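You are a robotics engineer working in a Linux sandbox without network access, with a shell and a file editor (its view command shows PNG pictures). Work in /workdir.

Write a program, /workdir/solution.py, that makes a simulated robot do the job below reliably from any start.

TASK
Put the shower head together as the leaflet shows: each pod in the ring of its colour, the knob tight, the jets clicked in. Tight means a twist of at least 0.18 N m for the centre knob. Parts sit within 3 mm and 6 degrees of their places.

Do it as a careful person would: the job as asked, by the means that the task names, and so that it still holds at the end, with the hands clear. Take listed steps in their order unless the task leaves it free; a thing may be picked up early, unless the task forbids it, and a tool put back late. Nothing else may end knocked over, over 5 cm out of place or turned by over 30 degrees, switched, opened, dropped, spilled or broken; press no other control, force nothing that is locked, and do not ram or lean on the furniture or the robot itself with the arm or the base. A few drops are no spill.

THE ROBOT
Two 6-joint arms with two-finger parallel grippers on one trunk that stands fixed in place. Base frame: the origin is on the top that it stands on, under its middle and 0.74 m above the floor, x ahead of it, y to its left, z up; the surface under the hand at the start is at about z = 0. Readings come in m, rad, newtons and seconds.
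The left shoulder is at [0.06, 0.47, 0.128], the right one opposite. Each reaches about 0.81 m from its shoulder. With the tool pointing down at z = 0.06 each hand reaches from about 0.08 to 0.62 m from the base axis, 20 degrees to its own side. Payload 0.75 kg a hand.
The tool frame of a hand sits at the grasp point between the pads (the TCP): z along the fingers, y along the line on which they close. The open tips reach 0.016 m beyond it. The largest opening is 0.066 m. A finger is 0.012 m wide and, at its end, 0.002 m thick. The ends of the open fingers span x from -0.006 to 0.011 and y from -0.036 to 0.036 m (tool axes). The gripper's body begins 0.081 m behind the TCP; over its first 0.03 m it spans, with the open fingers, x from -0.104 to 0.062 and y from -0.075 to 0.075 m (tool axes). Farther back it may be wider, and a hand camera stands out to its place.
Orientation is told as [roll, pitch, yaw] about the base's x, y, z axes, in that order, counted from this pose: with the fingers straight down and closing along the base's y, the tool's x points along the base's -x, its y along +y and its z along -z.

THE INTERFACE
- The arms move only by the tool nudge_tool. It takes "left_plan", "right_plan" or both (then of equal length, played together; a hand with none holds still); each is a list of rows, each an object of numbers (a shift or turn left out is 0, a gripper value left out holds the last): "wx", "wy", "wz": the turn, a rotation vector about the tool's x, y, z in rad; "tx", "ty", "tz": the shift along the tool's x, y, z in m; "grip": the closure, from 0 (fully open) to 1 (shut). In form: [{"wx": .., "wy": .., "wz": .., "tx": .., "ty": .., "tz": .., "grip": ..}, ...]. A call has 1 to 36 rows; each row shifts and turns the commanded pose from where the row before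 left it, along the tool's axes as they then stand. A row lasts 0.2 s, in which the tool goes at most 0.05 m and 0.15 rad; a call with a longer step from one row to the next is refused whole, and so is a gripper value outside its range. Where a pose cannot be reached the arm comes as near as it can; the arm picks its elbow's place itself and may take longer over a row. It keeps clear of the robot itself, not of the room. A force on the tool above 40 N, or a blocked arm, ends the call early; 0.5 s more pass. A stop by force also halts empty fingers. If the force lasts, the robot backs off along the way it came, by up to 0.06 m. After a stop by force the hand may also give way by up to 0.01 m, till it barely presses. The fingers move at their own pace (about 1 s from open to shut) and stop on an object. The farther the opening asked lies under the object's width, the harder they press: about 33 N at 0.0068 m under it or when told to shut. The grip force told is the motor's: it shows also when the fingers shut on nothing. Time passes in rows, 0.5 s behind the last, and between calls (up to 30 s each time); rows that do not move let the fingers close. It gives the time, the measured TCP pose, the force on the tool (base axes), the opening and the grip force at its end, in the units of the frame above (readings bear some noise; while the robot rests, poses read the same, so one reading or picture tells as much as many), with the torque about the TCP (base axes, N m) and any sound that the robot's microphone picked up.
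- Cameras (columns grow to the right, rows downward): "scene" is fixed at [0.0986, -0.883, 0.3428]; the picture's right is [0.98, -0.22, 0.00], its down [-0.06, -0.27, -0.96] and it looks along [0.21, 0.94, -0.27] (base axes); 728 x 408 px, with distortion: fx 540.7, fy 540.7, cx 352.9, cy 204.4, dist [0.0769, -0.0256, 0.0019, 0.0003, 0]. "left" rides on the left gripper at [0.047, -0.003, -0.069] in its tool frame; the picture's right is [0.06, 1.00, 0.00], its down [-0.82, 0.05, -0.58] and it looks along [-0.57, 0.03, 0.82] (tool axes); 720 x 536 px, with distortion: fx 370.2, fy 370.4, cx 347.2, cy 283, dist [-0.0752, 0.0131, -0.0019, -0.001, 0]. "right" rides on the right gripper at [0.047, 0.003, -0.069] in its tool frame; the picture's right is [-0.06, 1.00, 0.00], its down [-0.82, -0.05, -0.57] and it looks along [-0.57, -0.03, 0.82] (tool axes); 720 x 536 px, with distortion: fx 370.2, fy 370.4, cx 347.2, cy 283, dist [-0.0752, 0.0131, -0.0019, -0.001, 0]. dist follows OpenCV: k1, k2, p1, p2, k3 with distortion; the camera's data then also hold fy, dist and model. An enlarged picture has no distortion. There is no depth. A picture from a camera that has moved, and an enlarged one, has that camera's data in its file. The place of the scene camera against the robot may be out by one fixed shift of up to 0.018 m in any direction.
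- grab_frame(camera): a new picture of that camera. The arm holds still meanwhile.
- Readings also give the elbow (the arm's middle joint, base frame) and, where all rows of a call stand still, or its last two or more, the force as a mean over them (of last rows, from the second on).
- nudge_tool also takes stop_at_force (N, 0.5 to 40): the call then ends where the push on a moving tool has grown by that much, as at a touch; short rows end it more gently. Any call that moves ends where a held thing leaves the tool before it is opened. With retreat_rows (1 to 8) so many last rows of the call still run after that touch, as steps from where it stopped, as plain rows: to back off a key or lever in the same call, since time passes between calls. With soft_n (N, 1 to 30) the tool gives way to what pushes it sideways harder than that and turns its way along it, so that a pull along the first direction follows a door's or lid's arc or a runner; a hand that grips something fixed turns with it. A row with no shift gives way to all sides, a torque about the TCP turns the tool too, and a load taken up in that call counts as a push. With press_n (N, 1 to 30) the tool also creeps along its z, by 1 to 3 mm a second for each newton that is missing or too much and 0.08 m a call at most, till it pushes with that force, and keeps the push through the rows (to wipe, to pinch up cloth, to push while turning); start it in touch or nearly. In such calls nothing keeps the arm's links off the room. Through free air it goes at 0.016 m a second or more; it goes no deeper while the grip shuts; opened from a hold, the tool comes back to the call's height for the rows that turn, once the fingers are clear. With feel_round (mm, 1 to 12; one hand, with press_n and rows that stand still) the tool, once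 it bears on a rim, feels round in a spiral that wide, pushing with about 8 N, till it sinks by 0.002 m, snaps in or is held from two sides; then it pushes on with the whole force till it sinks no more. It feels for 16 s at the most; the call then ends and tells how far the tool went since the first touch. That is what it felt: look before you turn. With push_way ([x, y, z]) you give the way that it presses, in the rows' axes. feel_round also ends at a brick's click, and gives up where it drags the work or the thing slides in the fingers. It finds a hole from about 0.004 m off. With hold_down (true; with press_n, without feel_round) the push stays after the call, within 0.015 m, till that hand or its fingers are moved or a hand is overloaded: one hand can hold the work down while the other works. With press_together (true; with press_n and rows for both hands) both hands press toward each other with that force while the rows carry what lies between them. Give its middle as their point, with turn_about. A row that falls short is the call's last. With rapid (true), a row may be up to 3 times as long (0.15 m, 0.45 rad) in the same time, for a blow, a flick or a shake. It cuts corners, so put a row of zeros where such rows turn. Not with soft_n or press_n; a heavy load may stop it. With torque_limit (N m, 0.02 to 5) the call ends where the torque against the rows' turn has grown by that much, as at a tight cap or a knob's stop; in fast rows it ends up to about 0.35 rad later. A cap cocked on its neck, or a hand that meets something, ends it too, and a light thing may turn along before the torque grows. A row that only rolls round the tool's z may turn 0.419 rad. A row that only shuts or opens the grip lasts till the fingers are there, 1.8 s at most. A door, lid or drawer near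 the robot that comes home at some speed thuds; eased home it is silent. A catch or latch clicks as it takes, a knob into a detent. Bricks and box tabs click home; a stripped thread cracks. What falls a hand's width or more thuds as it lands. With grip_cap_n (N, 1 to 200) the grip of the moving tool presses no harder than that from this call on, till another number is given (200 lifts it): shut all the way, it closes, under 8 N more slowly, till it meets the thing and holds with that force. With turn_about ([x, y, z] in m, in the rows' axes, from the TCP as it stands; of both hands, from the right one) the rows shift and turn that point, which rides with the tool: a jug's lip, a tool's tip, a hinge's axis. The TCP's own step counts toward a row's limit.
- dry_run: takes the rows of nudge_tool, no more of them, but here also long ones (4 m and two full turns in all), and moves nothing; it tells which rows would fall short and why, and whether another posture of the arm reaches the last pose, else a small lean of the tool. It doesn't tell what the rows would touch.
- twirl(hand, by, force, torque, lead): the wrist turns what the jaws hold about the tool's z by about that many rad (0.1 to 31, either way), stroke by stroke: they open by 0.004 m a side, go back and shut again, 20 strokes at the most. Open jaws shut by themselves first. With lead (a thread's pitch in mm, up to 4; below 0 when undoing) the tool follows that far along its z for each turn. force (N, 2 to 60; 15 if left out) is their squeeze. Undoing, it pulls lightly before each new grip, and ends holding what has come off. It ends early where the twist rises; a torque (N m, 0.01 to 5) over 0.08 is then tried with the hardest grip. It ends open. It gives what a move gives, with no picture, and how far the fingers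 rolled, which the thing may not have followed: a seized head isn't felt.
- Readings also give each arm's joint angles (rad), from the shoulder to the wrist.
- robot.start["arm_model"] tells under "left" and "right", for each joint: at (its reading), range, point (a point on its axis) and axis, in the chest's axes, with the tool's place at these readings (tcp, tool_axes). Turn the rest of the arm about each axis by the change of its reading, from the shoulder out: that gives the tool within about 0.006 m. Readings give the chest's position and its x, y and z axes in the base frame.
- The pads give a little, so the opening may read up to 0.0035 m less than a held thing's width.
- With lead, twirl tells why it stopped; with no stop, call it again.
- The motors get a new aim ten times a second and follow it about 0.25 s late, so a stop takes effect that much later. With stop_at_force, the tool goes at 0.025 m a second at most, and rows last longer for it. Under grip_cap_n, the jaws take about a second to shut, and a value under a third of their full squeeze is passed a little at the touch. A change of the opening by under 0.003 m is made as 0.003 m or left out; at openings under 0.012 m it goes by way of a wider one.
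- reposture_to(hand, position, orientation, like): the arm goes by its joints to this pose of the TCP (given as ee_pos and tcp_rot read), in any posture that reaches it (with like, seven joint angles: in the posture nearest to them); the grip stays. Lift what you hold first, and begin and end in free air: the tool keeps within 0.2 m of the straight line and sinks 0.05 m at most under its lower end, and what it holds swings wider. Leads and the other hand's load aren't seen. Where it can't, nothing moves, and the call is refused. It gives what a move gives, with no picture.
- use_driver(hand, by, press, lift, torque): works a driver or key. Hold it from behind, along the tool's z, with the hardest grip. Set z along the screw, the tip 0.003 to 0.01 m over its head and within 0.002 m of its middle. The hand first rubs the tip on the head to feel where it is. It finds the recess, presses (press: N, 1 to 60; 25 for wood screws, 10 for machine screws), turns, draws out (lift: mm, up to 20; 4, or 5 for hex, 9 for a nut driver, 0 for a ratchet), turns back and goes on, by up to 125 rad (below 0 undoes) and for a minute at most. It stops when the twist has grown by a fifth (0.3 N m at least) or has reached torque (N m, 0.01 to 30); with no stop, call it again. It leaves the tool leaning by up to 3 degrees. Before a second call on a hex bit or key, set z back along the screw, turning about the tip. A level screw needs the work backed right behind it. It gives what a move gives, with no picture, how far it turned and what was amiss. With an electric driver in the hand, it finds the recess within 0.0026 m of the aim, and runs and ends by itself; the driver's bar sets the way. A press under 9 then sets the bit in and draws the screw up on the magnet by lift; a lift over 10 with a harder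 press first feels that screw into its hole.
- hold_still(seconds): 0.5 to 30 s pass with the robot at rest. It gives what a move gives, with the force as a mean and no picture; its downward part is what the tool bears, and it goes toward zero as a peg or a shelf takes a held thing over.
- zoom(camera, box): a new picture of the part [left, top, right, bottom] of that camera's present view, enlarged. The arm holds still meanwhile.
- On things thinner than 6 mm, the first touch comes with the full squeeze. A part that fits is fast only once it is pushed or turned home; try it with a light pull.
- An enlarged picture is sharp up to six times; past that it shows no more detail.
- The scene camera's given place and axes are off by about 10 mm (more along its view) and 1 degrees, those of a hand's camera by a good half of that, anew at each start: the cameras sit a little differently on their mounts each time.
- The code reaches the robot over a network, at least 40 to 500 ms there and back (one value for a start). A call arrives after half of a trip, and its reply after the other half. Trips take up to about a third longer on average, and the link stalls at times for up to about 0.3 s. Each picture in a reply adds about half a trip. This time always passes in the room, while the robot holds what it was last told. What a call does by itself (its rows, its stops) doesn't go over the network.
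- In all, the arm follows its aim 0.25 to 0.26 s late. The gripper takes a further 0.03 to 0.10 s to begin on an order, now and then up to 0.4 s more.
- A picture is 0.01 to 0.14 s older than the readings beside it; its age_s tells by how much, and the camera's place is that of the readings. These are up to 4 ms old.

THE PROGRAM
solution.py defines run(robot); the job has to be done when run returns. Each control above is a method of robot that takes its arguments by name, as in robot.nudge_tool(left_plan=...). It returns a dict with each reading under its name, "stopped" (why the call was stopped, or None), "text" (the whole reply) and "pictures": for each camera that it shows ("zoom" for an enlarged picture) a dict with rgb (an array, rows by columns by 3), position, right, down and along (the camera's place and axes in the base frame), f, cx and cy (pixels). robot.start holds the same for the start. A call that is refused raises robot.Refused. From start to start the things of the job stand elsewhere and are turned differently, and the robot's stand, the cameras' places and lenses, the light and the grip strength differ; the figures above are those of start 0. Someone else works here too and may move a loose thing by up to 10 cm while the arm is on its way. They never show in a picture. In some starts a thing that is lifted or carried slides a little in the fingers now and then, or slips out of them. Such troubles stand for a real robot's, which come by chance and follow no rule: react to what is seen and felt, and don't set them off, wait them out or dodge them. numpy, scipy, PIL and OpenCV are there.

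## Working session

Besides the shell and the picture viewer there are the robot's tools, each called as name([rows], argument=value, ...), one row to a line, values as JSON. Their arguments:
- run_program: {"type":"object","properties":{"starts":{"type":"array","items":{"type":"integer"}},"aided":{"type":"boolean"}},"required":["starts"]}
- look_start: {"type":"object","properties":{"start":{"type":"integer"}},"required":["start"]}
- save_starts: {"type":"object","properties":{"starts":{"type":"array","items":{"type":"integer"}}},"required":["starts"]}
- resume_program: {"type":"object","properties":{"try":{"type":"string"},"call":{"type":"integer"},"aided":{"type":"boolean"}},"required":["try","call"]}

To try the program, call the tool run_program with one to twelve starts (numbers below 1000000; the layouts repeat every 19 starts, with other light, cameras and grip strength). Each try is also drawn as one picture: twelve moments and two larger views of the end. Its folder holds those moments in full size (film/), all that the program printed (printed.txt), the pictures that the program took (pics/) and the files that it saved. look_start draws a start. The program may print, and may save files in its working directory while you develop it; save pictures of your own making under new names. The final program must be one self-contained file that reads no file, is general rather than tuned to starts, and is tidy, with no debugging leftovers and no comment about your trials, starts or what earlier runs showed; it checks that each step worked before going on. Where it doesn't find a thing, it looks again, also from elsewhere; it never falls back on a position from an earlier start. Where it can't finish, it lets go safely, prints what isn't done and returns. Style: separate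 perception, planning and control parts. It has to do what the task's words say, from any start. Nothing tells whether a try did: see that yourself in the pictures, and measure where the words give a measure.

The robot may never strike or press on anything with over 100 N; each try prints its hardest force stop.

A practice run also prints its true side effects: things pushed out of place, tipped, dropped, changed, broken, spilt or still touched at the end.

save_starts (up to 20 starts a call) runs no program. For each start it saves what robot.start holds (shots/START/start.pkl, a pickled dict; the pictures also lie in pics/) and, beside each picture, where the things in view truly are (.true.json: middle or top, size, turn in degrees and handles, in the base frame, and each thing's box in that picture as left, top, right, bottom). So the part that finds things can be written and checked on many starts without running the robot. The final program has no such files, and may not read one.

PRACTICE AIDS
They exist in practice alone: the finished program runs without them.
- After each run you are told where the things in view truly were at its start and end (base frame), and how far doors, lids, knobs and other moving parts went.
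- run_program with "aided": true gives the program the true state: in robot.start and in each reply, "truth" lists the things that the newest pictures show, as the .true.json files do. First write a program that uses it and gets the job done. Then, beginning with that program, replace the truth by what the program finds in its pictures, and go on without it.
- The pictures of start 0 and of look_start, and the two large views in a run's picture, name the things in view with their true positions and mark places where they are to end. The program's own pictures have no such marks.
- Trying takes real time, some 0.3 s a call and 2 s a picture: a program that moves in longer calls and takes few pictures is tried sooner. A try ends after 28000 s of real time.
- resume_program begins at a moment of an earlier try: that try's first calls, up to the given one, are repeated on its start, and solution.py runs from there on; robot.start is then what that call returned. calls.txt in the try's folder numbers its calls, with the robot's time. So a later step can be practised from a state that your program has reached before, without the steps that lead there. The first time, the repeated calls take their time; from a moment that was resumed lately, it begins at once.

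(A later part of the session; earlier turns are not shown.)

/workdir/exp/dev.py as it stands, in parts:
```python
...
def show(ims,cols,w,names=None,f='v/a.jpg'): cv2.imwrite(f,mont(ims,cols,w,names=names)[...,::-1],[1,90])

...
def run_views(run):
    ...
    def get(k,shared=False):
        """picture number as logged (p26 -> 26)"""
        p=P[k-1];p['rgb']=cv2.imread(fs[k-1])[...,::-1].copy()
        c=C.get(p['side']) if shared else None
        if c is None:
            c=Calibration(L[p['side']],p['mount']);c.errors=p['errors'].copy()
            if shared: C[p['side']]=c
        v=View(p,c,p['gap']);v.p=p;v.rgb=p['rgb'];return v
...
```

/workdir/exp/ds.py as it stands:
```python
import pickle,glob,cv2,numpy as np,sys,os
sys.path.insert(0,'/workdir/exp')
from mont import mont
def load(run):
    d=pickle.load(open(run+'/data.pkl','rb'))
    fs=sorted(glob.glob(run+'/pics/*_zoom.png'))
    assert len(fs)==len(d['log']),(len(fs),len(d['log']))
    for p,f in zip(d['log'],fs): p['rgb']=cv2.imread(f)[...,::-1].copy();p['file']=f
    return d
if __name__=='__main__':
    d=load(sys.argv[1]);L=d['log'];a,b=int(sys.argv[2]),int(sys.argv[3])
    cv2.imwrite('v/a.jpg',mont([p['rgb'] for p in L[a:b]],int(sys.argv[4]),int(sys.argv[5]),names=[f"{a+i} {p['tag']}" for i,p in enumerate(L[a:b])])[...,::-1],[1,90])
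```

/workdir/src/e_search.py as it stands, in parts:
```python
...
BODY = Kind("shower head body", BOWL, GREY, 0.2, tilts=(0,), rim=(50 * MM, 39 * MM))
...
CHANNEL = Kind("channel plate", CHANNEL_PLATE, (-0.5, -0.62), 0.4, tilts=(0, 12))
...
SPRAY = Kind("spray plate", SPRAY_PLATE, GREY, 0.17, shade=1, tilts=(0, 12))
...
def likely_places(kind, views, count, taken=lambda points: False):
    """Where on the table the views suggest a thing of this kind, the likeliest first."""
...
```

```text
[259 p101] inspect right black pod score 0.33 col 0.83 [ 376.63 -110.58   20.6 ] tilt 88.7 | truth off [ 146.63 -257.58    0.6 ] tilt 0 bear -5.4
[265 p104] search bowl []
[304 p122] stock spray plate 0.78*(370,-197)
[304 p122] stock brown pod 0.68*(210,231)
[304 p122] stock channel plate 0.64*(398,271)
[304 p122] stock rotor 0.44*(450,105) 0.12(333,383)
[304 p122] stock jet 0.69*(428,-333) 0.67*(278,9) 0.67*(275,-298) 0.46*(186,-166)
[304 p122] stock centre knob 0.61*(466,-308) 0.28(368,-48) 0.26(233,153)
[304 p122] stock black pod 0.32(370,-44) 0.31(279,-199) 0.24(415,-19) 0.16(367,-106)
[308 p124] inspect right black pod score 0.23 col 0.77 [379.1  -30.1   24.61] tilt 59.1 | truth off [ 149.1  -177.1     4.61] tilt 0 bear -5.7
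[312 p126] inspect right black pod score 0.25 col 1.00 [ 273.21 -199.54   16.5 ] tilt 126.9 | truth off [  43.21 -346.54   -3.5 ] tilt 0 bear -5.8
[318 p129] inspect right black pod score 0.32 col 0.45 [424.62 -24.68  33.75] tilt 89.9 | truth off [ 194.62 -171.68   13.75] tilt 0 bear -0.6
[322 p131] inspect right black pod score 0.30 col 0.87 [ 377.99 -108.77   18.64] tilt 60.7 | truth off [ 147.99 -255.77   -1.36] tilt 0 bear -5.9
[360 p149] stock spray plate 0.68*(370,-197)
[360 p149] stock brown pod 0.67*(209,231)
[360 p149] stock channel plate 0.65*(398,271)
[360 p149] stock rotor 0.45*(449,105)
[360 p149] stock jet 0.69*(278,10) 0.66*(428,-333) 0.65*(275,-298) 0.46*(185,-165)
[360 p149] stock centre knob 0.57*(466,-308) 0.29(226,146) 0.28(154,-439) 0.28(432,-14)
[360 p149] stock black pod 0.57(270,-201) 0.30(370,-45) 0.18(405,-17) 0.15(366,-107)
[364 p151] inspect right black pod score 0.28 col 0.72 [ 273.25 -214.07   11.93] tilt 120.0 | truth off [  43.25 -361.07   -8.07] tilt 0 bear -5.9
[368 p153] inspect right black pod score 0.26 col 0.86 [374.78 -32.22  20.46] tilt 93.1 | truth off [ 144.78 -179.22    0.46] tilt 0 bear -5.6
[375 p156] inspect right black pod score 0.41 col 0.12 [417.98 -28.69  24.68] tilt 126.5 | truth off [ 187.98 -175.69    4.68] tilt 0 bear -3.5
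[379 p158] inspect right black pod score 0.16 col 0.82 [ 381.1  -106.1    17.59] tilt 171.4 | truth off [ 151.1  -253.1    -2.41] tilt 0 bear -6.8
[379 p158] SETBACK it is nowhere to be seen
Given up, since it is nowhere to be seen.  Not fitted: 1 x black pod, 1 x brown pod, 1 x channel plate, 1 x rotor, 1 x spray plate, 1 x centre knob, 4 x jet.

start 17: the program ran to its end; ended at 1542 s after 534 calls; force stops 0; side effects: none; picture: runs/018_start17/film.png
truly, at the start (base frame, m): clay bead pod middle [0.21, 0.124, 0.008], turned -101.0 degrees; mineral bead pod middle [0.18, 0.195, 0.008], turned -23.0 degrees; carbon bead pod middle [0.228, 0.234, 0.02], turned -49.0 degrees; flow limiter middle [0.32, 0.147, 0.02], turned 93.0 degrees; channel plate middle [0.405, 0.185, 0.02], turned -90.0 degrees; massage rotor middle [0.395, 0.037, 0.018], turned 22.0 degrees; spray plate middle [0.391, -0.255, 0.019], turned 92.0 degrees; jet nozzle middle [0.296, -0.17, 0.02], turned -80.0 degrees; jet nozzle middle [0.275, 0.041, 0.02], turned -13.0 degrees; jet nozzle middle [0.257, -0.409, 0.008], turned -9.0 degrees; jet nozzle middle [0.485, -0.29, 0.02], turned -177.0 degrees; centre knob middle [0.4, -0.371, 0.021], turned 82.0 degrees; shower head body middle [0.354, -0.07, 0.044], turned -90.0 degrees; shower head parts board middle [0.36, -0.07, 0.015], turned -90.0 degrees; shower head leaflet middle [0.629, -0.064, 0.133], turned -89.0 degrees
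truly, at the end (base frame, m): clay bead pod middle [0.415, -0.1, 0.026], turned 159.0 degrees; mineral bead pod middle [0.444, -0.071, 0.026], turned -105.0 degrees; carbon bead pod middle [0.415, -0.042, 0.026], turned -27.0 degrees; flow limiter middle [0.386, -0.07, 0.026], turned 18.0 degrees; channel plate middle [0.139, 0.089, 0.008], turned -102.0 degrees; massage rotor middle [0.395, 0.037, 0.018], turned 22.0 degrees; spray plate middle [0.391, -0.255, 0.019], turned 92.0 degrees; jet nozzle middle [0.296, -0.17, 0.02], turned -80.0 degrees; jet nozzle middle [0.275, 0.041, 0.02], turned -13.0 degrees; jet nozzle middle [0.257, -0.409, 0.008], turned -9.0 degrees; jet nozzle middle [0.485, -0.29, 0.02], turned -177.0 degrees; centre knob middle [0.4, -0.371, 0.021], turned 82.0 degrees; small yellow t-shirt middle [0.295, 0.417, 0.03], its own corners (two of the hem, then the upper outer ends) [[0.241, 0.401, 0.001], [0.254, 0.463, 0.001], [0.277, 0.512, 0.001], [0.34, 0.399, 0.001]], the middle of its top edge [0.283, 0.468, 0.033], 21% lying open; hand towel middle [0.116, -0.659, 0.433], its own corners [[-0.005, -0.662, 0.305], [0.234, -0.669, 0.307], [0.232, -0.646, 0.315], [-0.002, -0.651, 0.316]], 6% lying open; shower head body middle [0.353, -0.071, 0.044], turned -90.0 degrees; shower head parts board middle [0.36, -0.07, 0.015], turned -90.0 degrees
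  line_up [-0.16 -0.46 -0.74] yaw -0.04 elbow 1.66
[459 p133]   closed in [-0.43 -0.07 -0.  ]
[460 p133]   gap 18.2 20.0 32.3 [-0.11  0.03  0.01]
[463 p134]   in hand 0.89 [ 2.94  0.   15.51] -> [ 3.22  0.16 15.46] axis [  0.16   0.   -57.3 ] -> [ -0.03   0.33 -57.29]
[465 p134]     line_up [ 0.62 -0.1  -0.48] yaw -0.06 elbow 1.68
[466 p135]   in hand 0.88 [ 3.22  0.16 15.46] -> [ 3.21  0.17 15.43] axis [ -0.03   0.33 -57.29] -> [ -0.02   0.31 -57.29]
[467 p135]    sunk [ 0.87 -1.06 -1.36] [0.4, 0.8, 2.2]
[468 p135]    pushed [ 0.87 -1.21 -1.46] [0.8, 0.5, 9.1]
[477 p138] inspect left channel plate score 0.85 col 0.85 [140.62  88.49   6.72] tilt 0.3 | truth off [-0.38  0.49 -1.28] tilt 0 bear -1.9
[477 p138] errand right SEAT merit -0.1 open 34 psi 0 slant 0 t=2466
[480 p139]   hover 0.10 [-0.2 -1.2  0. ]
[480 p139] SETBACK it is no longer where it was
[490 p142] inspect left channel plate score 0.81 col 0.85 [140.64  88.49   6.67] tilt 0.2 | truth off [-0.36  0.49 -1.33] tilt 0 bear -1.9
[490 p142] errand right SEAT merit -0.1 open 34 psi 0 slant 0 t=2494
[493 p143]   hover 0.11 [-1.  0.  0.]
[493 p143] SETBACK it is no longer where it was
[503 p146] inspect left channel plate score 0.81 col 0.92 [140.69  88.55   6.46] tilt 0.3 | truth off [-0.31  0.55 -1.54] tilt 0 bear -2.1
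[503 p146] errand left to [140.   90.    8.3] tilt 0 merit -3.3 open 34 psi 0 slant 0 t=2522
[505 p147]   hover 0.57 [0.2 0.  0. ]
[507 p147]     line_up [ 0.11 -1.42  0.79] yaw -0.11 elbow 1.66
[508 p147]     line_up [ 0.29  0.89 -0.52] yaw 0.06 elbow 1.67
[510 p147]   closed in [-0.37  2.01  1.22]
[511 p147]   gap 18.2 20.0 32.7 [0.07 1.58 0.83]
[514 p148]   in hand 0.88 [ 1.41  0.   16.32] -> [ 1.65  0.18 16.  ] axis [  0.03   0.   -57.3 ] -> [ -0.07   0.35 -57.29]
[516 p148]     line_up [ 0.47 -0.14  0.17] yaw 0.06 elbow 1.69
[517 p149]   in hand 0.88 [ 1.65  0.18 16.  ] -> [ 1.67  0.18 16.  ] axis [ -0.07   0.35 -57.29] -> [ -0.08   0.33 -57.29]
[518 p149]    sunk [-0.07 -0.76 -1.61] [0.3, 0.0, 6.3]
[519 p149]    pushed [-0.08 -0.76 -1.61] [0.3, -3.0, 10.8]
[528 p152] inspect left channel plate score 0.83 col 0.84 [139.34  89.25   6.89] tilt 0.5 | truth off [ 0.34  0.25 -1.11] tilt 0 bear -1.8
[528 p152] errand right SEAT merit -0.1 open 34 psi 0 slant 0 t=2575
[531 p153]   hover 0.09 [-0.6 -1.6  0. ]
[531 p153] SETBACK it is no longer where it was
Given up, since it is no longer where it was.  Not fitted: 1 x channel plate, 1 x rotor, 1 x spray plate, 1 x centre knob, 4 x jet.

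start 18: the program ran to its end; ended at 2310 s after 863 calls; force stops 1, the hardest at 54 N; side effects: none; picture: runs/018_start18/film.png
truly, at the start (base frame, m): clay bead pod middle [0.193, 0.104, 0.008], turned -103.0 degrees; mineral bead pod middle [0.232, -0.22, 0.02], turned 114.0 degrees; carbon bead pod middle [0.244, 0.172, 0.02], turned -177.0 degrees; flow limiter middle [0.464, -0.036, 0.02], turned -144.0 degrees; channel plate middle [0.38, 0.179, 0.02], turned -60.0 degrees; massage rotor middle [0.311, 0.058, 0.018], turned 101.0 degrees; spray plate middle [0.389, -0.249, 0.019], turned -76.0 degrees; jet nozzle middle [0.483, -0.323, 0.02], turned 159.0 degrees; jet nozzle middle [0.176, -0.241, 0.008], turned -72.0 degrees; jet nozzle middle [0.269, -0.457, 0.008], turned 169.0 degrees; jet nozzle middle [0.362, -0.402, 0.02], turned -49.0 degrees; centre knob middle [0.422, -0.368, 0.021], turned -163.0 degrees; shower head body middle [0.354, -0.12, 0.044], turned -90.0 degrees; shower head parts board middle [0.36, -0.12, 0.015], turned -90.0 degrees; shower head leaflet middle [0.625, -0.139, 0.133], turned -87.0 degrees; small yellow t-shirt middle [0.295, 0.367, 0.03], its own corners (two of the hem, then the upper outer ends) [[0.241, 0.351, 0.001], [0.254, 0.413, 0.001], [0.277, 0.462, 0.001], [0.34, 0.349, 0.001]], the middle of its top edge [0.283, 0.418, 0.033], 21% lying open
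truly, at the end (base frame, m): mineral bead pod middle [0.446, -0.12, 0.026], turned 61.0 degrees; carbon bead pod middle [0.417, -0.091, 0.026], turned -163.0 degrees; flow limiter middle [0.388, -0.12, 0.026], turned 52.0 degrees; channel plate middle [0.417, -0.119, 0.042], turned -90.0 degrees; massage rotor middle [0.418, -0.119, 0.044], turned 86.0 degrees; spray plate middle [0.417, -0.12, 0.058], turned -90.0 degrees; jet nozzle middle [0.393, -0.096, 0.059], turned 95.0 degrees; jet nozzle middle [0.441, -0.144, 0.059], turned -32.0 degrees; jet nozzle middle [0.393, -0.144, 0.059], turned -101.0 degrees; jet nozzle middle [0.441, -0.095, 0.059], turned -27.0 degrees; centre knob middle [0.417, -0.12, 0.073], turned -175.0 degrees; small yellow t-shirt middle [0.295, 0.367, 0.03], its own corners (two of the hem, then the upper outer ends) [[0.241, 0.351, 0.001], [0.254, 0.413, 0.001], [0.277, 0.462, 0.001], [0.34, 0.349, 0.001]], the middle of its top edge [0.283, 0.418, 0.033], 21% lying open; shower head body middle [0.356, -0.12, 0.044], turned -90.0 degrees; shower head parts board middle [0.361, -0.12, 0.015], turned -90.0 degrees; shower head leaflet middle [0.625, -0.139, 0.133], turned -87.0 degrees
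39 -1.27] tilt 0 
[808 p240]    off seat [ 0.25 -0.24  1.68] 0.88
[808 p240] ===== fasten t=3755 clock=2151.9
[811 p240]     line_up [0.79 0.52 0.24] yaw 0.04 elbow 1.24
[813 p240]    press 6 [1.12 0.86 1.22] [-1.1, -1.1, 10.2] slant 0
[814 p240]    press 10 [0.36 0.67 1.06] [-1.4, -0.7, 15.9] slant 0
[815 p240]   >> ['heard: snap']
[815 p240]    press 14 [ 0.76  0.88 -0.14] [-0.5, -0.9, 17.5] slant 0
[821 p242]    bowl 0.91 [ 0.06 -0.11  0.14] 0.04 heading 0.09
[821 p242] seat check jet score 0.81 col 0.91 [ 391.85 -147.26   57.67] tilt 0.7 | truth off [-1.15 -3.26 -1.33] tilt 0 
[821 p242]    off seat [0.26 0.11 0.48] 0.95
[821 p242] ===== jet t=3810 clock=2184.9
[825 p244] inspect right jet score 0.82 col 0.67 [ 173.52 -242.34    7.41] tilt 0.5 | truth off [-2.48 -1.34 -0.59] tilt 0 bear 0.3
[825 p244] errand right SEAT merit -1.0 open 27 psi 0 slant 1 t=3821
[827 p245]   hover 0.68 [0.  0.2 0. ]
[829 p245]     line_up [ 0.57  1.21 -0.59] yaw 0.25 elbow 2.17
[830 p245]     line_up [ 0.3  -0.19  0.52] yaw 0.07 elbow 2.18
[832 p245]   closed in [-0.2  -0.39  1.19]
[833 p245]   gap 11.5 13.0 30.9 [-0.22 -0.21  1.2 ]
[836 p246]   in hand 0.88 [ 2.51  0.   16.7 ] -> [ 3.05  0.07 16.35] axis [  0.21  -0.   -57.3 ] -> [  0.36  -0.29 -57.29]
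[838 p246]     line_up [ 0.18  0.87 -0.39] yaw -0.10 elbow 1.07
[839 p246]     line_up [0.64 0.25 1.51] yaw -0.23 elbow 1.06
[840 p247]   in hand 0.88 [ 3.05  0.07 16.35] -> [ 3.09  0.01 16.08] axis [  0.36  -0.29 -57.29] -> [  0.34  -0.37 -57.29]
[841 p247]    sunk [1.14 0.76 3.71] [-0.4, -0.8, 14.6]
[842 p247]    sunk [1.48 1.14 3.57] [-2.6, -0.3, 18.6]
[843 p247]    pushed [-0.49 -0.29  1.22] [-1.0, 0.0, 7.2]
[850 p249]    bowl 0.83 [ 0.03  0.2  -0.17] 0.17 heading 0.25
[850 p249] seat check jet score 0.72 col 0.88 [ 439.98 -147.2    58.48] tilt 1.2 | truth off [-1.02 -3.2  -1.52] tilt 0 
[850 p249]    off seat [-0.04 -0.19  1.7 ] 0.94
[850 p249] ===== fasten t=3919 clock=2265.8
[853 p249]     line_up [1.11 1.13 0.66] yaw -0.03 elbow 1.03
[854 p249]     line_up [0.02 0.48 0.69] yaw -0.16 elbow 1.03
[856 p249]    press 6 [0.37 0.38 1.09] [-1.8, -1.0, 15.5] slant 0
[857 p249]   >> ['heard: snap']
[857 p249]    press 10 [-0.4   0.53 -0.03] [3.2, 4.2, 20.1] slant 0
[863 p251]    bowl 0.88 [ 0.03 -0.01  0.25] 0.01 heading 0.26
[863 p251] seat check jet score 0.68 col 0.78 [ 439.89 -146.97   57.73] tilt 0.5 | truth off [-1.11 -2.97 -1.27] tilt 0 
[863 p251]    off seat [-0.05  0.05  0.7 ] 0.25
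The shower head is put together.
```

```bash
cd /workdir; ls runs/018_start10 runs/018_start6; ls runs/018_start6/pics | head -5; tail -5 runs/018_start10/calls.txt | cut -c1-300; for s in 2 8 12 13 15 16 17 18; do echo == $s; grep -E "SETBACK|stopped|wrench|search bowl" runs/018_start$s/printed.txt | cut -c1-200; done
```

```text
runs/018_start10:
calls.txt
film
film.png
pics
printed.txt
solution.py
start.pkl
views.pkl

runs/018_start6:
calls.txt
film
film.png
pics
printed.txt
solution.py
start.pkl
views.pkl
000_left.json
000_left.png
000_right.json
000_right.png
000_scene.json
90 182.3 s zoom
91 186.8 s nudge_tool
92 187.1 s zoom
93 198.8 s nudge_tool
94 215.6 s zoom
== 2
[408 p114] SETBACK it is not seen in its seat
[519 p129]   >> ['stopped in row 8 (right hand): the torque grew by the amount asked; the commanded pose is now the measured one']
[527 p129]    wrench [0.0, 0.24, 0.34, 0.34]
== 8
[276 p82] SETBACK it would not go down
[537 p130]   >> ['stopped in row 8 (right hand): the torque grew by the amount asked; the commanded pose is now the measured one']
[547 p130]    wrench [0.0, 0.22, 0.27, 0.27, 0.32, 0.34]
== 12
[103 p47] SETBACK it is no longer where it was
[333 p113] SETBACK it is no longer where it was
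[346 p117] SETBACK it is no longer where it was
[384 p127] SETBACK it is no longer where it was
[397 p131] SETBACK it is no longer where it was
[434 p141] SETBACK it is no longer where it was
[447 p145] SETBACK it is no longer where it was
[485 p155] SETBACK it is no longer where it was
[498 p159] SETBACK it is no longer where it was
[536 p169] SETBACK it is no longer where it was
== 13
[238 p96] search bowl []
[420 p160] SETBACK it is not seen in its seat
[428 p164] SETBACK it is not seen in its seat
[635 p204]   >> ['stopped in row 5 (right hand): the torque grew by the amount asked; the commanded pose is now the measured one']
[647 p204]    wrench [0.0, 0.14, 0.17, 0.22, 0.29, 0.29, 0.31, 0.37]
== 15
[497 p126]   >> ['stopped in row 8 (right hand): the torque grew by the amount asked; the commanded pose is now the measured one']
[508 p126]    wrench [0.0, 0.16, 0.2, 0.24, 0.27, 0.31, 0.36]
== 16
[265 p104] search bowl []
[379 p158] SETBACK it is nowhere to be seen
== 17
[327 p97] SETBACK it is no longer where it was
[340 p101] SETBACK it is no longer where it was
[378 p111] SETBACK it is no longer where it was
[391 p115] SETBACK it is no longer where it was
[430 p125] SETBACK it is no longer where it was
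[443 p129] SETBACK it is no longer where it was
[480 p139] SETBACK it is no longer where it was
[493 p143] SETBACK it is no longer where it was
[531 p153] SETBACK it is no longer where it was
== 18
[239 p98] search bowl []
[623 p200]   >> ['stopped in row 8 (right hand): the torque grew by the amount asked; the commanded pose is now the measured one']
[630 p200]    wrench [0.0, 0.38, 0.41]
[734 p224]   >> ['stopped in row 1 (right hand): the force on the tool passed its limit at 54 N (the readings are from after the stop); the commanded pose is now the measured one']
[734 p224] SETBACK stopped in row 1 (right hand): the force on the tool passed its limit at 54 N (the readings are from after the stop); the commanded pose is now the measured one
[752 p227]   >> ['stopped in row 3 (right hand): the held thing left the tool; the commanded pose is now the measured one']
[752 p227] SETBACK stopped in row 3 (right hand): the held thing left the tool; the commanded pose is now the measured one
```

```bash
cd /workdir; cat exp/dev.py; cat src/c_sight.py
```

```text
import sys,glob,time,pickle,os
sys.path.insert(0,'/workdir/exp')
for _f in sorted(glob.glob('/workdir/src/[a-z]_*.py')): exec(compile(open(_f).read(),_f,'exec'))
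exec(open('/workdir/exp/dbg.py').read())
from ds import load,mont
np.set_printoptions(precision=2,suppress=True,linewidth=200)
RUNS=['runs/006_start14']+['runs/007_start%d'%k for k in(0,1,2,3,5,9,11,13,15,16)]
def cals(d):
    return {h:Calibration(Linkage(d['start']['arm_model'][h],np.array(d['start']['chest position'])),d['mount'][h]) for h in('left','right')}
def views(d,C,tag,side=None):
    out=[]
    for p in d['log']:
        if p['tag']==tag and side in(None,p['side']):
            v=View(p,C[p['side']],p['gap']);v.p=p;v.rgb=p['rgb'];out.append(v)
    return out
def truth(p,name,near=None):
    t=[t for t in p['truth'] if t['name']==name]
    if not t: return None
    return t[0] if near is None else min(t,key=lambda t:apart(t['centre'],near))
def draw(view,bodies,k=1,mask=True,**which):
    im=cv2.resize(view.rgb,None,fx=k,fy=k,interpolation=cv2.INTER_CUBIC)
    if mask:
        c,_=cv2.findContours(cv2.resize(view.open,None,fx=k,fy=k,interpolation=0),cv2.RETR_LIST,cv2.CHAIN_APPROX_SIMPLE);cv2.drawContours(im,c,-1,(255,0,255),1)
    for b in bodies:
        m=match(b,view,0.3*MM,**which)
        for (u,v),w in zip((view.project(carry(b.frame,m.points))+.5)*k-.5,m.worth):
            cv2.circle(im,(int(u*16),int(v*16)),20,(0,255,0) if w>0.4 else (255,0,0),-1,cv2.LINE_AA,4)
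    return im
def show(ims,cols,w,names=None,f='v/a.jpg'): cv2.imwrite(f,mont(ims,cols,w,names=names)[...,::-1],[1,90])

def calibrated(r):
    d=load(r);C=cals(d);o=pickle.load(open('/workdir/exp/cals.pkl','rb'))[r]
    for h in C: C[h].errors=o['err'][h]
    d['off']=carry(o['plates']['spray plate'],SPRAY_PLATE.middle)-truth(d['log'][12],'spray plate')['centre'];d['plates']=o['plates']
    return d,C
def run_views(run):
    st=pickle.load(open(run+'/start.pkl','rb'));P=[]
    with open(run+'/views.pkl','rb') as f:
        while True:
            try: P.append(pickle.load(f))
            except EOFError: break
    fs=sorted(glob.glob(run+'/pics/*_zoom.png'),key=lambda f:int(os.path.basename(f).split('_')[0]))
    L={h:Linkage(st['arm_model'][h],np.array(st['chest position'])) for h in('left','right')};C={}
    def get(k,shared=False):
        """picture number as logged (p26 -> 26)"""
        p=P[k-1];p['rgb']=cv2.imread(fs[k-1])[...,::-1].copy()
        c=C.get(p['side']) if shared else None
        if c is None:
            c=Calibration(L[p['side']],p['mount']);c.errors=p['errors'].copy()
            if shared: C[p['side']]=c
        v=View(p,c,p['gap']);v.p=p;v.rgb=p['rgb'];return v
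    get.n=len(P);get.files=len(fs);get.P=P;get.L=L
    return get


# =============================================================================
# Perception: pictures
# =============================================================================

class Calibration:
    """How an arm truly stands against its readings: joint offsets, then the camera's shift and turn."""

    SPREAD = np.r_[np.full(6, 2 * DEG), np.full(3, 6 * MM), np.full(3, 0.5 * DEG)]

    def __init__(self, linkage, mount):
        self.linkage, self.given_mount = linkage, mount
        self.errors = np.zeros(12)

    @property
    def offsets(self):
        return self.errors[:6]

    @property
    def mount(self):
        return pose(self.given_mount[:3, 3] + self.errors[6:9], turn(self.errors[9:]) @ self.given_mount[:3, :3])

    def tool(self, joints):
        return self.linkage.forward(joints + self.offsets)

    def camera(self, joints):
        return self.tool(joints) @ self.mount


def given_camera(picture):
    axes = np.array([picture["right"], picture["down"], picture["along"]]).T
    return pose(picture["position"], Rotation.from_matrix(axes).as_matrix())


def finger_corners(gap):
    """The corners of each finger in the tool frame."""
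    one = np.array([(x, gap / 2 + y, z) for z, xs, ys in ((0.016, (-0.0023, 0.0083), (0, 0.0015)),
                                                         (-0.06, (-0.025, 0.0265), (0.005, 0.030)))
                    for x in xs for y in ys])
    return one, one * (1, -1, 1)


class View:
    """An enlarged picture of a hand camera, with the arm's joint readings."""

    DIRECTIONS = 12
    FAINT = 0.012
    TONES = np.array([[0.3, 0.5, 0.2], [1.2, -1.2, 0.0], [0.5, 0.5, -1.0]], np.float32)

    def __init__(self, picture, calibration, gap):
        self.calibration, self.gap = calibration, gap
        self.joints = calibration.linkage.joints(given_camera(picture) @ inverse(calibration.given_mount))
        self.focal, self.centre = picture["f"], np.array([picture["cx"], picture["cy"]])
        tones = cv2.transform(np.log(picture["rgb"].astype(np.float32) + 20), self.TONES)
        self.tones = cv2.GaussianBlur(tones, (0, 0), 1.0)
        self.layers = {}
        self.update()
        self.open = np.ones(tones.shape[:2], np.uint8)
        for corners in finger_corners(gap):
            self.blot_out(carry(self.tool, corners))
        self.open = cv2.erode(self.open, np.ones((3, 3), np.uint8), iterations=int(self.focal / 120), borderValue=1)
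        self.open[[0, -1]] = self.open[:, [0, -1]] = 0

    def update(self):
        """Take up the calibration as it now stands."""
        self.tool = self.calibration.tool(self.joints)
        self.camera = self.tool @ self.calibration.mount
        self.eye = self.camera[:3, 3]

    def blot_out(self, points):
        """Leave out what lies within the outline of these points."""
        if ((points - self.eye) @ self.camera[:3, 2]).min() > 0:
            cv2.fillConvexPoly(self.open, cv2.convexHull(self.project(points).astype(np.int32)), 0)

    def cropped(self, point, radius):
        """The part of the picture round a point."""
        reach = int(radius * self.scale(point))
        corner = np.clip(self.project(point).astype(int) - reach, 0, np.array(self.open.shape[::-1]) - 8)
        window = np.s_[corner[1]:corner[1] + 2 * reach, corner[0]:corner[0] + 2 * reach]
        part = copy.copy(self)
        vars(part).pop("edge_pixels", None)
        part.centre, part.layers = self.centre - corner, {}
        part.tones, part.open = self.tones[window].copy(), np.pad(self.open[window][1:-1, 1:-1], 1)
        return part

    def project(self, points):
        local = (points - self.eye) @ self.camera[:3, :3]
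        return self.focal * local[..., :2] / np.maximum(local[..., 2:], MM) + self.centre

    def rays(self, pixels):
        flat = (pixels - self.centre) / self.focal
        return unit(np.concatenate([flat, np.ones_like(flat[..., :1])], axis=-1) @ self.camera[:3, :3].T)

    def on_level(self, pixels, height):
        rays = self.rays(pixels)
        return self.eye + rays * (height - self.eye[2]) / np.minimum(rays[..., 2:], -1e-3)

    def scale(self, point):
        """Pixels to the metre at a point."""
        return self.focal / max((point - self.eye) @ self.camera[:3, 2], MM)

    def at(self, image, pixels):
        columns, rows = np.clip(np.round(pixels), 0, np.array(image.shape[1::-1]) - 1).astype(int).T
        return image[rows.T, columns.T]

    def shows(self, points):
        return self.at(self.open, self.project(points)) > 0

    def trace(self, edges):
        """Where edges fall in the picture, and their normals there."""
        pixels = self.project(edges.points)
        along = unit(self.project(edges.points + edges.tangents * 0.1 * MM) - pixels)
        return pixels, along[:, ::-1] * (1, -1)

    def clearness(self, slope):
        """How surely a slope of tone is an edge, from 0 to 1."""
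        return slope**2 / (slope**2 + self.FAINT**2)

    def direction(self, normals):
        return np.round(np.arctan2(normals[:, 1], normals[:, 0]) / np.pi * self.DIRECTIONS).astype(int) % self.DIRECTIONS

    @cached_property
    def edge_pixels(self):
        """The pixels on edges, as rows, columns, directions across the edge, and clearness."""
        across, down = (cv2.Sobel(self.tones, cv2.CV_32F, *order, scale=1 / 8) for order in ((1, 0), (0, 1)))
        a, b = (across**2 - down**2).sum(axis=2), 2 * (across * down).sum(axis=2)
        slope, angle = np.hypot(a, b) ** 0.5, np.arctan2(b, a) / 2
        rows, columns = np.indices(slope.shape, np.float32)
        sides = [cv2.remap(slope, columns + k * np.cos(angle), rows + k * np.sin(angle), cv2.INTER_LINEAR) for k in (-1, 1)]
        rows, columns = np.nonzero((slope >= np.maximum(*sides)) & (slope > self.FAINT / 2) & (self.open > 0))
        return rows, columns, angle[rows, columns], self.clearness(slope[rows, columns])

    def edge_layers(self, cell):
        """For each direction, a map of the picture's edges in cells of so many pixels."""
        if cell not in self.layers:
            rows, columns, angles, strength = self.edge_pixels
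            layers = np.zeros((self.DIRECTIONS, *(np.array(self.open.shape) // cell + 1)), np.float32)
            for k, layer in enumerate(layers):
                aligned = np.exp(-(wrap(angles - k * np.pi / self.DIRECTIONS, np.pi) / (16 * DEG)) ** 2)
                np.maximum.at(layer, (rows // cell, columns // cell), strength * aligned)
                layer[:] = np.minimum(2 * cv2.GaussianBlur(layer, (0, 0), 0.8), 1)
                layer -= cv2.blur(layer, (11, 11)) / 2
            self.layers[cell] = layers
        return self.layers[cell]

    def votes(self, edges, cell, reach):
        """How well the edges match when shifted by up to `reach` cells each way."""
        layers = self.edge_layers(cell)
        pixels, normals = self.trace(edges)
        total = np.zeros((2 * reach + 1, 2 * reach + 1), np.float32)
        for k, (column, row) in zip(self.direction(normals), ((pixels + 0.5) // cell - reach).astype(int)):
            window = layers[k, max(row, 0):max(row + len(total), 0), max(column, 0):max(column + len(total), 0)]
            top, left = max(-row, 0), max(-column, 0)
            total[top:top + window.shape[0], left:left + window.shape[1]] += window
        return total

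    def nearest_edges(self, pixels, normals, spread):
        """For each pixel, the way along its normal to the likeliest edge, and that edge's worth."""
        reach = int(2.5 * spread) + 3
        steps = np.arange(-reach, reach + 1)
        line = pixels[:, None] + normals[:, None] * steps[:, None]
        aside = 1.2 * normals[:, None, ::-1] * (1, -1)
        left, middle, right = (cv2.remap(self.tones, (line + k * aside).astype(np.float32), None, cv2.INTER_LINEAR,
                                         borderMode=cv2.BORDER_REPLICATE) for k in (-1, 0, 1))
        profile = (left + middle + right) / 3
        slope = np.linalg.norm(profile[:, 2:] - profile[:, :-2], axis=2) / 2
        crosswise = np.linalg.norm(left - right, axis=2)[:, 2:-2] / 2.4
        before, peak, after = slope[:, :-2], slope[:, 1:-1], slope[:, 2:]
        ways = steps[2:-2] + np.clip((after - before) / (2 * (2 * peak - before - after) + 1e-9), -0.5, 0.5)
        worth = (peak >= np.maximum(before, after)) * self.clearness(np.maximum(peak - 1.5 * crosswise, 0))
        worth *= np.exp(-(ways / spread) ** 2 / 2)
        best = np.arange(len(pixels)), worth.argmax(axis=1)
        return ways[best], worth[best]


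# =============================================================================
# Perception: fitting a shape to pictures
# =============================================================================

OUTLINE, MARKS, KEY = ("outline",), ("marks",), ("key",)
ALL_EDGES = OUTLINE + MARKS + KEY


@dataclass
class Body:
    """A shape at a pose."""

    shape: Shape
    frame: np.ndarray
    score: float = 0.0

    @property
    def middle(self):
        return carry(self.frame, self.shape.middle)

    @property
    def axis(self):
        return self.frame[:3, 2]

    def moved(self, change):
        """Shifted by change[:3] and turned about its middle by change[3:]."""
        axes = turn(change[3:]) @ self.frame[:3, :3]
        return body_at(self.shape, self.middle + change[:3], axes)

    def hides(self, points, eye):
        back = inverse(self.frame)
        return self.shape.hides(carry(back, points), carry(back, eye))

    def spun(self, angle):
        return Body(self.shape, self.frame @ pose(axes=turn(UP * angle)))

    def edges(self, view, kinds, covers=()):
        """The edges of these kinds, in the shape's frame, that the view should show."""
        eye = carry(inverse(self.frame), view.eye)
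        edges = sum((self.shape.outline(eye) if kind == "outline" else getattr(self.shape, kind) for kind in kinds), NO_EDGES)
        points = carry(self.frame, edges.points)
        seen = view.shows(points) & ~self.shape.hides(edges.points, eye)
        for cover in covers:
            seen &= ~cover.hides(points, view.eye)
        return edges[seen]


def body_at(shape, middle, axes=np.eye(3)):
    return Body(shape, pose(middle - axes @ shape.middle, axes))


@dataclass
class Matches:
    """Points of a shape, each paired with an edge line in one view."""

    view: View
    points: np.ndarray
    pixels: np.ndarray
    normals: np.ndarray
    worth: np.ndarray

    def misses(self, frame):
        """The weighted distances from the lines, in metres at the body."""
        gaps = ((self.view.project(carry(frame, self.points)) - self.pixels) * self.normals).sum(axis=1)
        return gaps * np.sqrt(self.worth) / self.view.scale(frame[:3, 3])


def match(body, view, spread, kinds=ALL_EDGES, covers=()):
    edges = body.edges(view, kinds, covers)
    pixels, normals = view.trace(edges.carried(body.frame))
    ways, worth = np.zeros((2, len(edges)))
    if len(edges):
        ways, worth = view.nearest_edges(pixels, normals, max(spread * view.scale(body.middle), 0.8))
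    return Matches(view, edges.points, pixels + ways[:, None] * normals, normals, worth)


def edge_worth(body, views, kinds=ALL_EDGES, covers=()):
    """How well the views bear out each of a body's edge points, from 0 to 1."""
    return np.concatenate([match(body, view, 0.3 * MM, kinds, covers).worth for view in views])


def agreement(body, views, kinds=ALL_EDGES, covers=()):
    worth = edge_worth(body, views, kinds, covers)
    return worth.sum() / (len(worth) + 10)


def refine(body, views, spreads, kinds=ALL_EDGES, covers=(), tilting=True):
    """Draw a body onto the edges near it, looking as far as `spreads` says (mm) in each round."""
    units = np.r_[np.ones(3), np.full(3, 1 / body.shape.radius)]
    free = np.array([True, True, True, tilting, tilting, True])
    for spread in spreads:
        matches = [match(body, view, spread * MM, kinds, covers) for view in views]

        def misses(change):
            frame = body.moved(change * units).frame
            return np.concatenate([found.misses(frame) for found in matches])

        now = misses(np.zeros(6))
        slopes = np.array([(misses(step * 1e-5) - now) / 1e-5 for step in np.eye(6)[free]])
        change = np.zeros(6)
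        change[free] = -np.linalg.solve(slopes @ slopes.T + 0.02 * np.eye(free.sum()), slopes @ now)
        moved = body.moved(np.clip(change, -5 * spread * MM, 5 * spread * MM) * units)
        if kinds == OUTLINE:
            moved = body_at(body.shape, moved.middle, turn(np.cross(body.axis, moved.axis)) @ body.frame[:3, :3])
        body = moved
    return body


def best_shifts(bodies, views, shifts, cell, kinds=OUTLINE, covers=()):
    """Each body (they share one middle) moved by the shift that matches best; the best of them first."""
    middle = bodies[0].middle
    sizes = [max(int(round(cell * view.scale(middle))), 1) for view in views]
    moves = [np.round((view.project(middle + shifts) - view.project(middle)) / size).astype(int)
             for view, size in zip(views, sizes)]
    results = []
    for body in bodies:
        total, count = np.zeros(len(shifts)), 10
        for view, size, cells in zip(views, sizes, moves):
            edges = body.edges(view, kinds, covers).carried(body.frame)
            reach = min(np.abs(cells).max(), 150)
            total += view.at(view.votes(edges, size, reach), cells + reach)
            count += len(edges)
        results.append(Body(body.shape, shifted(body.frame, shifts[total.argmax()]), total.max() / count))
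    return sorted(results, key=lambda body: -body.score)


def spun_to_marks(body, views, covers=()):
    """The body turned about its axis to where its marks match best."""
    shape = body.shape
    if not shape.period:
        return body
    cell = shape.step / 6
    spins = np.arange(-shape.period / 2, shape.period / 2, cell / np.hypot(*shape.marks.points[:, :2].T).max())
    total = np.zeros(len(spins))
    for view in views:
        size = max(int(round(cell * view.scale(body.middle))), 1)
        layers = view.edge_layers(size)
        for k, spin in enumerate(spins):
            pixels, normals = view.trace(shape.marks.carried(body.spun(spin).frame))
            columns, rows = np.clip((pixels + 0.5) // size, 0, np.array(layers.shape[:0:-1]) - 1).astype(int).T
            total[k] += layers[view.direction(normals), rows, columns].sum()
    return body.spun(spins[total.argmax()])


def spun_to_key(body, views):
    """Of the turns that keep the marks in place, the one where the key shows."""
    if not len(body.shape.key):
        return body
    choices = [body.spun(spin) for spin in np.arange(0, 2 * np.pi - 0.01, body.shape.period)]
    return max(choices, key=lambda choice: edge_worth(choice, views, KEY).sum())


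def finish_fit(body, views, covers=(), tilting=True, key_known=False):
    """From a rough pose to a fine one: the outline first, then the marks and the key."""
    coarse = max(body.shape.radius / MM / 17, 1.0)
    body = refine(body, views, coarse * np.array([1, 0.7, 0.7, 0.5, 0.3, 0.3]), OUTLINE, covers, tilting)
    body = refine(spun_to_marks(body, views), views, (0.6, 0.5, 0.3, 0.3), OUTLINE + MARKS, covers, tilting)
    body = refine(body if key_known else spun_to_key(body, views), views, (0.2, 0.2), ALL_EDGES, covers, tilting)
    body.score = agreement(body, views, ALL_EDGES, covers)
    return body


def shift_grid(reach, step, heights=(0.0,)):
    level = np.arange(-round(reach / step), round(reach / step) + 1) * step
    return np.stack(np.meshgrid(level, level, heights), axis=-1).reshape(-1, 3)


def attitudes(tilts):
    """Axes spread evenly round the vertical at each of these tilts (degrees)."""
    return [axes_along(np.r_[way, np.cos(slant * DEG)]) for slant in tilts
            for way in circle(np.sin(slant * DEG), max(int(14 * np.sin(slant * DEG) + 2), 1) if slant % 180 else 1)]


def fit_anyhow(shape, views, near, reach, tilts, covers=()):
    """The best fit of a shape within reach of a point, lying at any of these tilts."""
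    cell = max(shape.radius / 20, 0.6 * MM)
    shifts = shift_grid(reach, cell, np.arange(-0.012, 0.0121, cell))
    guesses = best_shifts([body_at(shape, near, axes) for axes in attitudes(tilts)], views, shifts, cell, covers=covers)
    fits = [finish_fit(guess, views, covers) for guess in guesses[:4]]
    best = max(fits, key=lambda body: evidence(body, views, covers))
    if 180 in tilts:
        flipped = finish_fit(best.moved(np.r_[0, 0, 0, best.frame[:3, 0] * np.pi]), views, covers)
        best = max(best, flipped, key=lambda body: evidence(body, views, covers))
    return best


def evidence(body, views, covers=()):
    """Edges that are there speak for a pose, and those that are missing against it."""
    return (edge_worth(body, views, ALL_EDGES, covers) - 0.3).sum()
```

```bash
cd /workdir; cat > exp/u1.py <<'EOF'
exec(open('/workdir/exp/dev.py').read())
import sys
for s in (6,10,16,12,13,18,2,8,15,17):
    g=run_views(f'runs/018_start{s}')
    V=[g(k,True) for k in range(1,19)]
    T={t['name']:t['centre'] for v in V for t in v.p['truth'] or [] if 'centre' in t}
    print(s,[(k.name,np.array(likely_places(k,V,3))[:,:2]*1000,T.get(k.name)) for k in (SPRAY,CHANNEL,BODY)])
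    if s==6: show([v.rgb for v in V],6,320)
EOF
python exp/u1.py 2>&1 | tr -d '\n' | sed 's/  */ /g; s/array//g; s/)\]\([0-9]\)/)]\n\1/g'
```

```text
6 [('spray plate', ([[ 560., 132.], [ 560., 48.], [ 420., -184.]]), [0.428, -0.197, 0.019]), ('channel plate', ([[344., 184.]]), [0.358, 0.19, 0.02]), ('shower head body', ([[ 408., -68.], [ 408., -188.], [ 336., 180.]]), [0.354, -0.07, 0.044])]
10 [('spray plate', ([[ 360., -212.], [ 560., 112.], [ 560., -236.]]), [0.366, -0.21, 0.019]), ('channel plate', ([[456., 232.]]), [0.476, 0.222, 0.02]), ('shower head body', ([[ 416., -68.], [ 360., -204.], [ 436., 232.]]), [0.354, -0.07, 0.044])]
16 [('spray plate', ([[ 372., -200.], [ 560., 64.], [ 560., -268.]]), [0.37, -0.198, 0.019]), ('channel plate', ([[392., 260.]]), [0.397, 0.271, 0.018]), ('shower head body', ([[ 368., -196.], [ 420., -68.], [ 376., 264.]]), [0.354, -0.07, 0.044])]
12 [('spray plate', ([[ 372., -244.], [ 560., 72.], [ 560., -132.]]), [0.379, -0.251, 0.019]), ('channel plate', ([[424., 224.]]), [0.434, 0.221, 0.02]), ('shower head body', ([[ 368., -252.], [ 412., -68.], [ 412., 216.]]), [0.354, -0.07, 0.044])]
13 [('spray plate', ([[ 428., -304.], [ 560., -296.], [ 560., -120.]]), [0.44, -0.273, 0.019]), ('channel plate', ([[404., 208.]]), [0.378, 0.192, 0.02]), ('shower head body', ([[ 420., -292.], [ 420., -144.], [ 388., 200.]]), [0.354, -0.12, 0.044])]
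18 [('spray plate', ([[ 372., -244.], [ 560., 12.], [ 560., -308.]]), [0.389, -0.249, 0.019]), ('channel plate', ([[384., 180.]]), [0.38, 0.179, 0.02]), ('shower head body', ([[ 368., -248.], [ 408., -120.], [ 372., 172.]]), [0.354, -0.12, 0.044])]
2 [('spray plate', ([[ 364., -228.], [ 560., -312.], [ 560., 8.]]), [0.361, -0.24, 0.019]), ('channel plate', ([[456., 264.]]), [0.429, 0.267, 0.019]), ('shower head body', ([[ 360., -236.], [ 424., -64.], [ 436., 264.]]), [0.354, -0.07, 0.044])]
8 [('spray plate', ([[ 420., -204.], [ 560., 24.], [ 560., -308.]]), [0.429, -0.217, 0.019]), ('channel plate', ([[292., 256.]]), [0.286, 0.243, 0.02]), ('shower head body', ([[ 408., -208.], [ 416., -60.], [ 284., 244.]]), [0.354, -0.07, 0.044])]
15 [('spray plate', ([[ 428., -244.], [ 560., 36.], [ 560., -80.]]), [0.433, -0.243, 0.019]), ('channel plate', ([[332., 248.]]), [0.341, 0.249, 0.02]), ('shower head body', ([[ 412., -240.], [ 412., -72.], [ 324., 248.]]), [0.354, -0.07, 0.044])]
17 [('spray plate', ([[ 376., -244.], [ 560., 108.], [ 560., 20.]]), [0.391, -0.255, 0.019]), ('channel plate', ([[404., 192.]]), [0.405, 0.185, 0.02]), ('shower head body', ([[ 364., -244.], [ 408., -60.], [ 308., 396.]]), [0.354, -0.07, 0.044])]
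```

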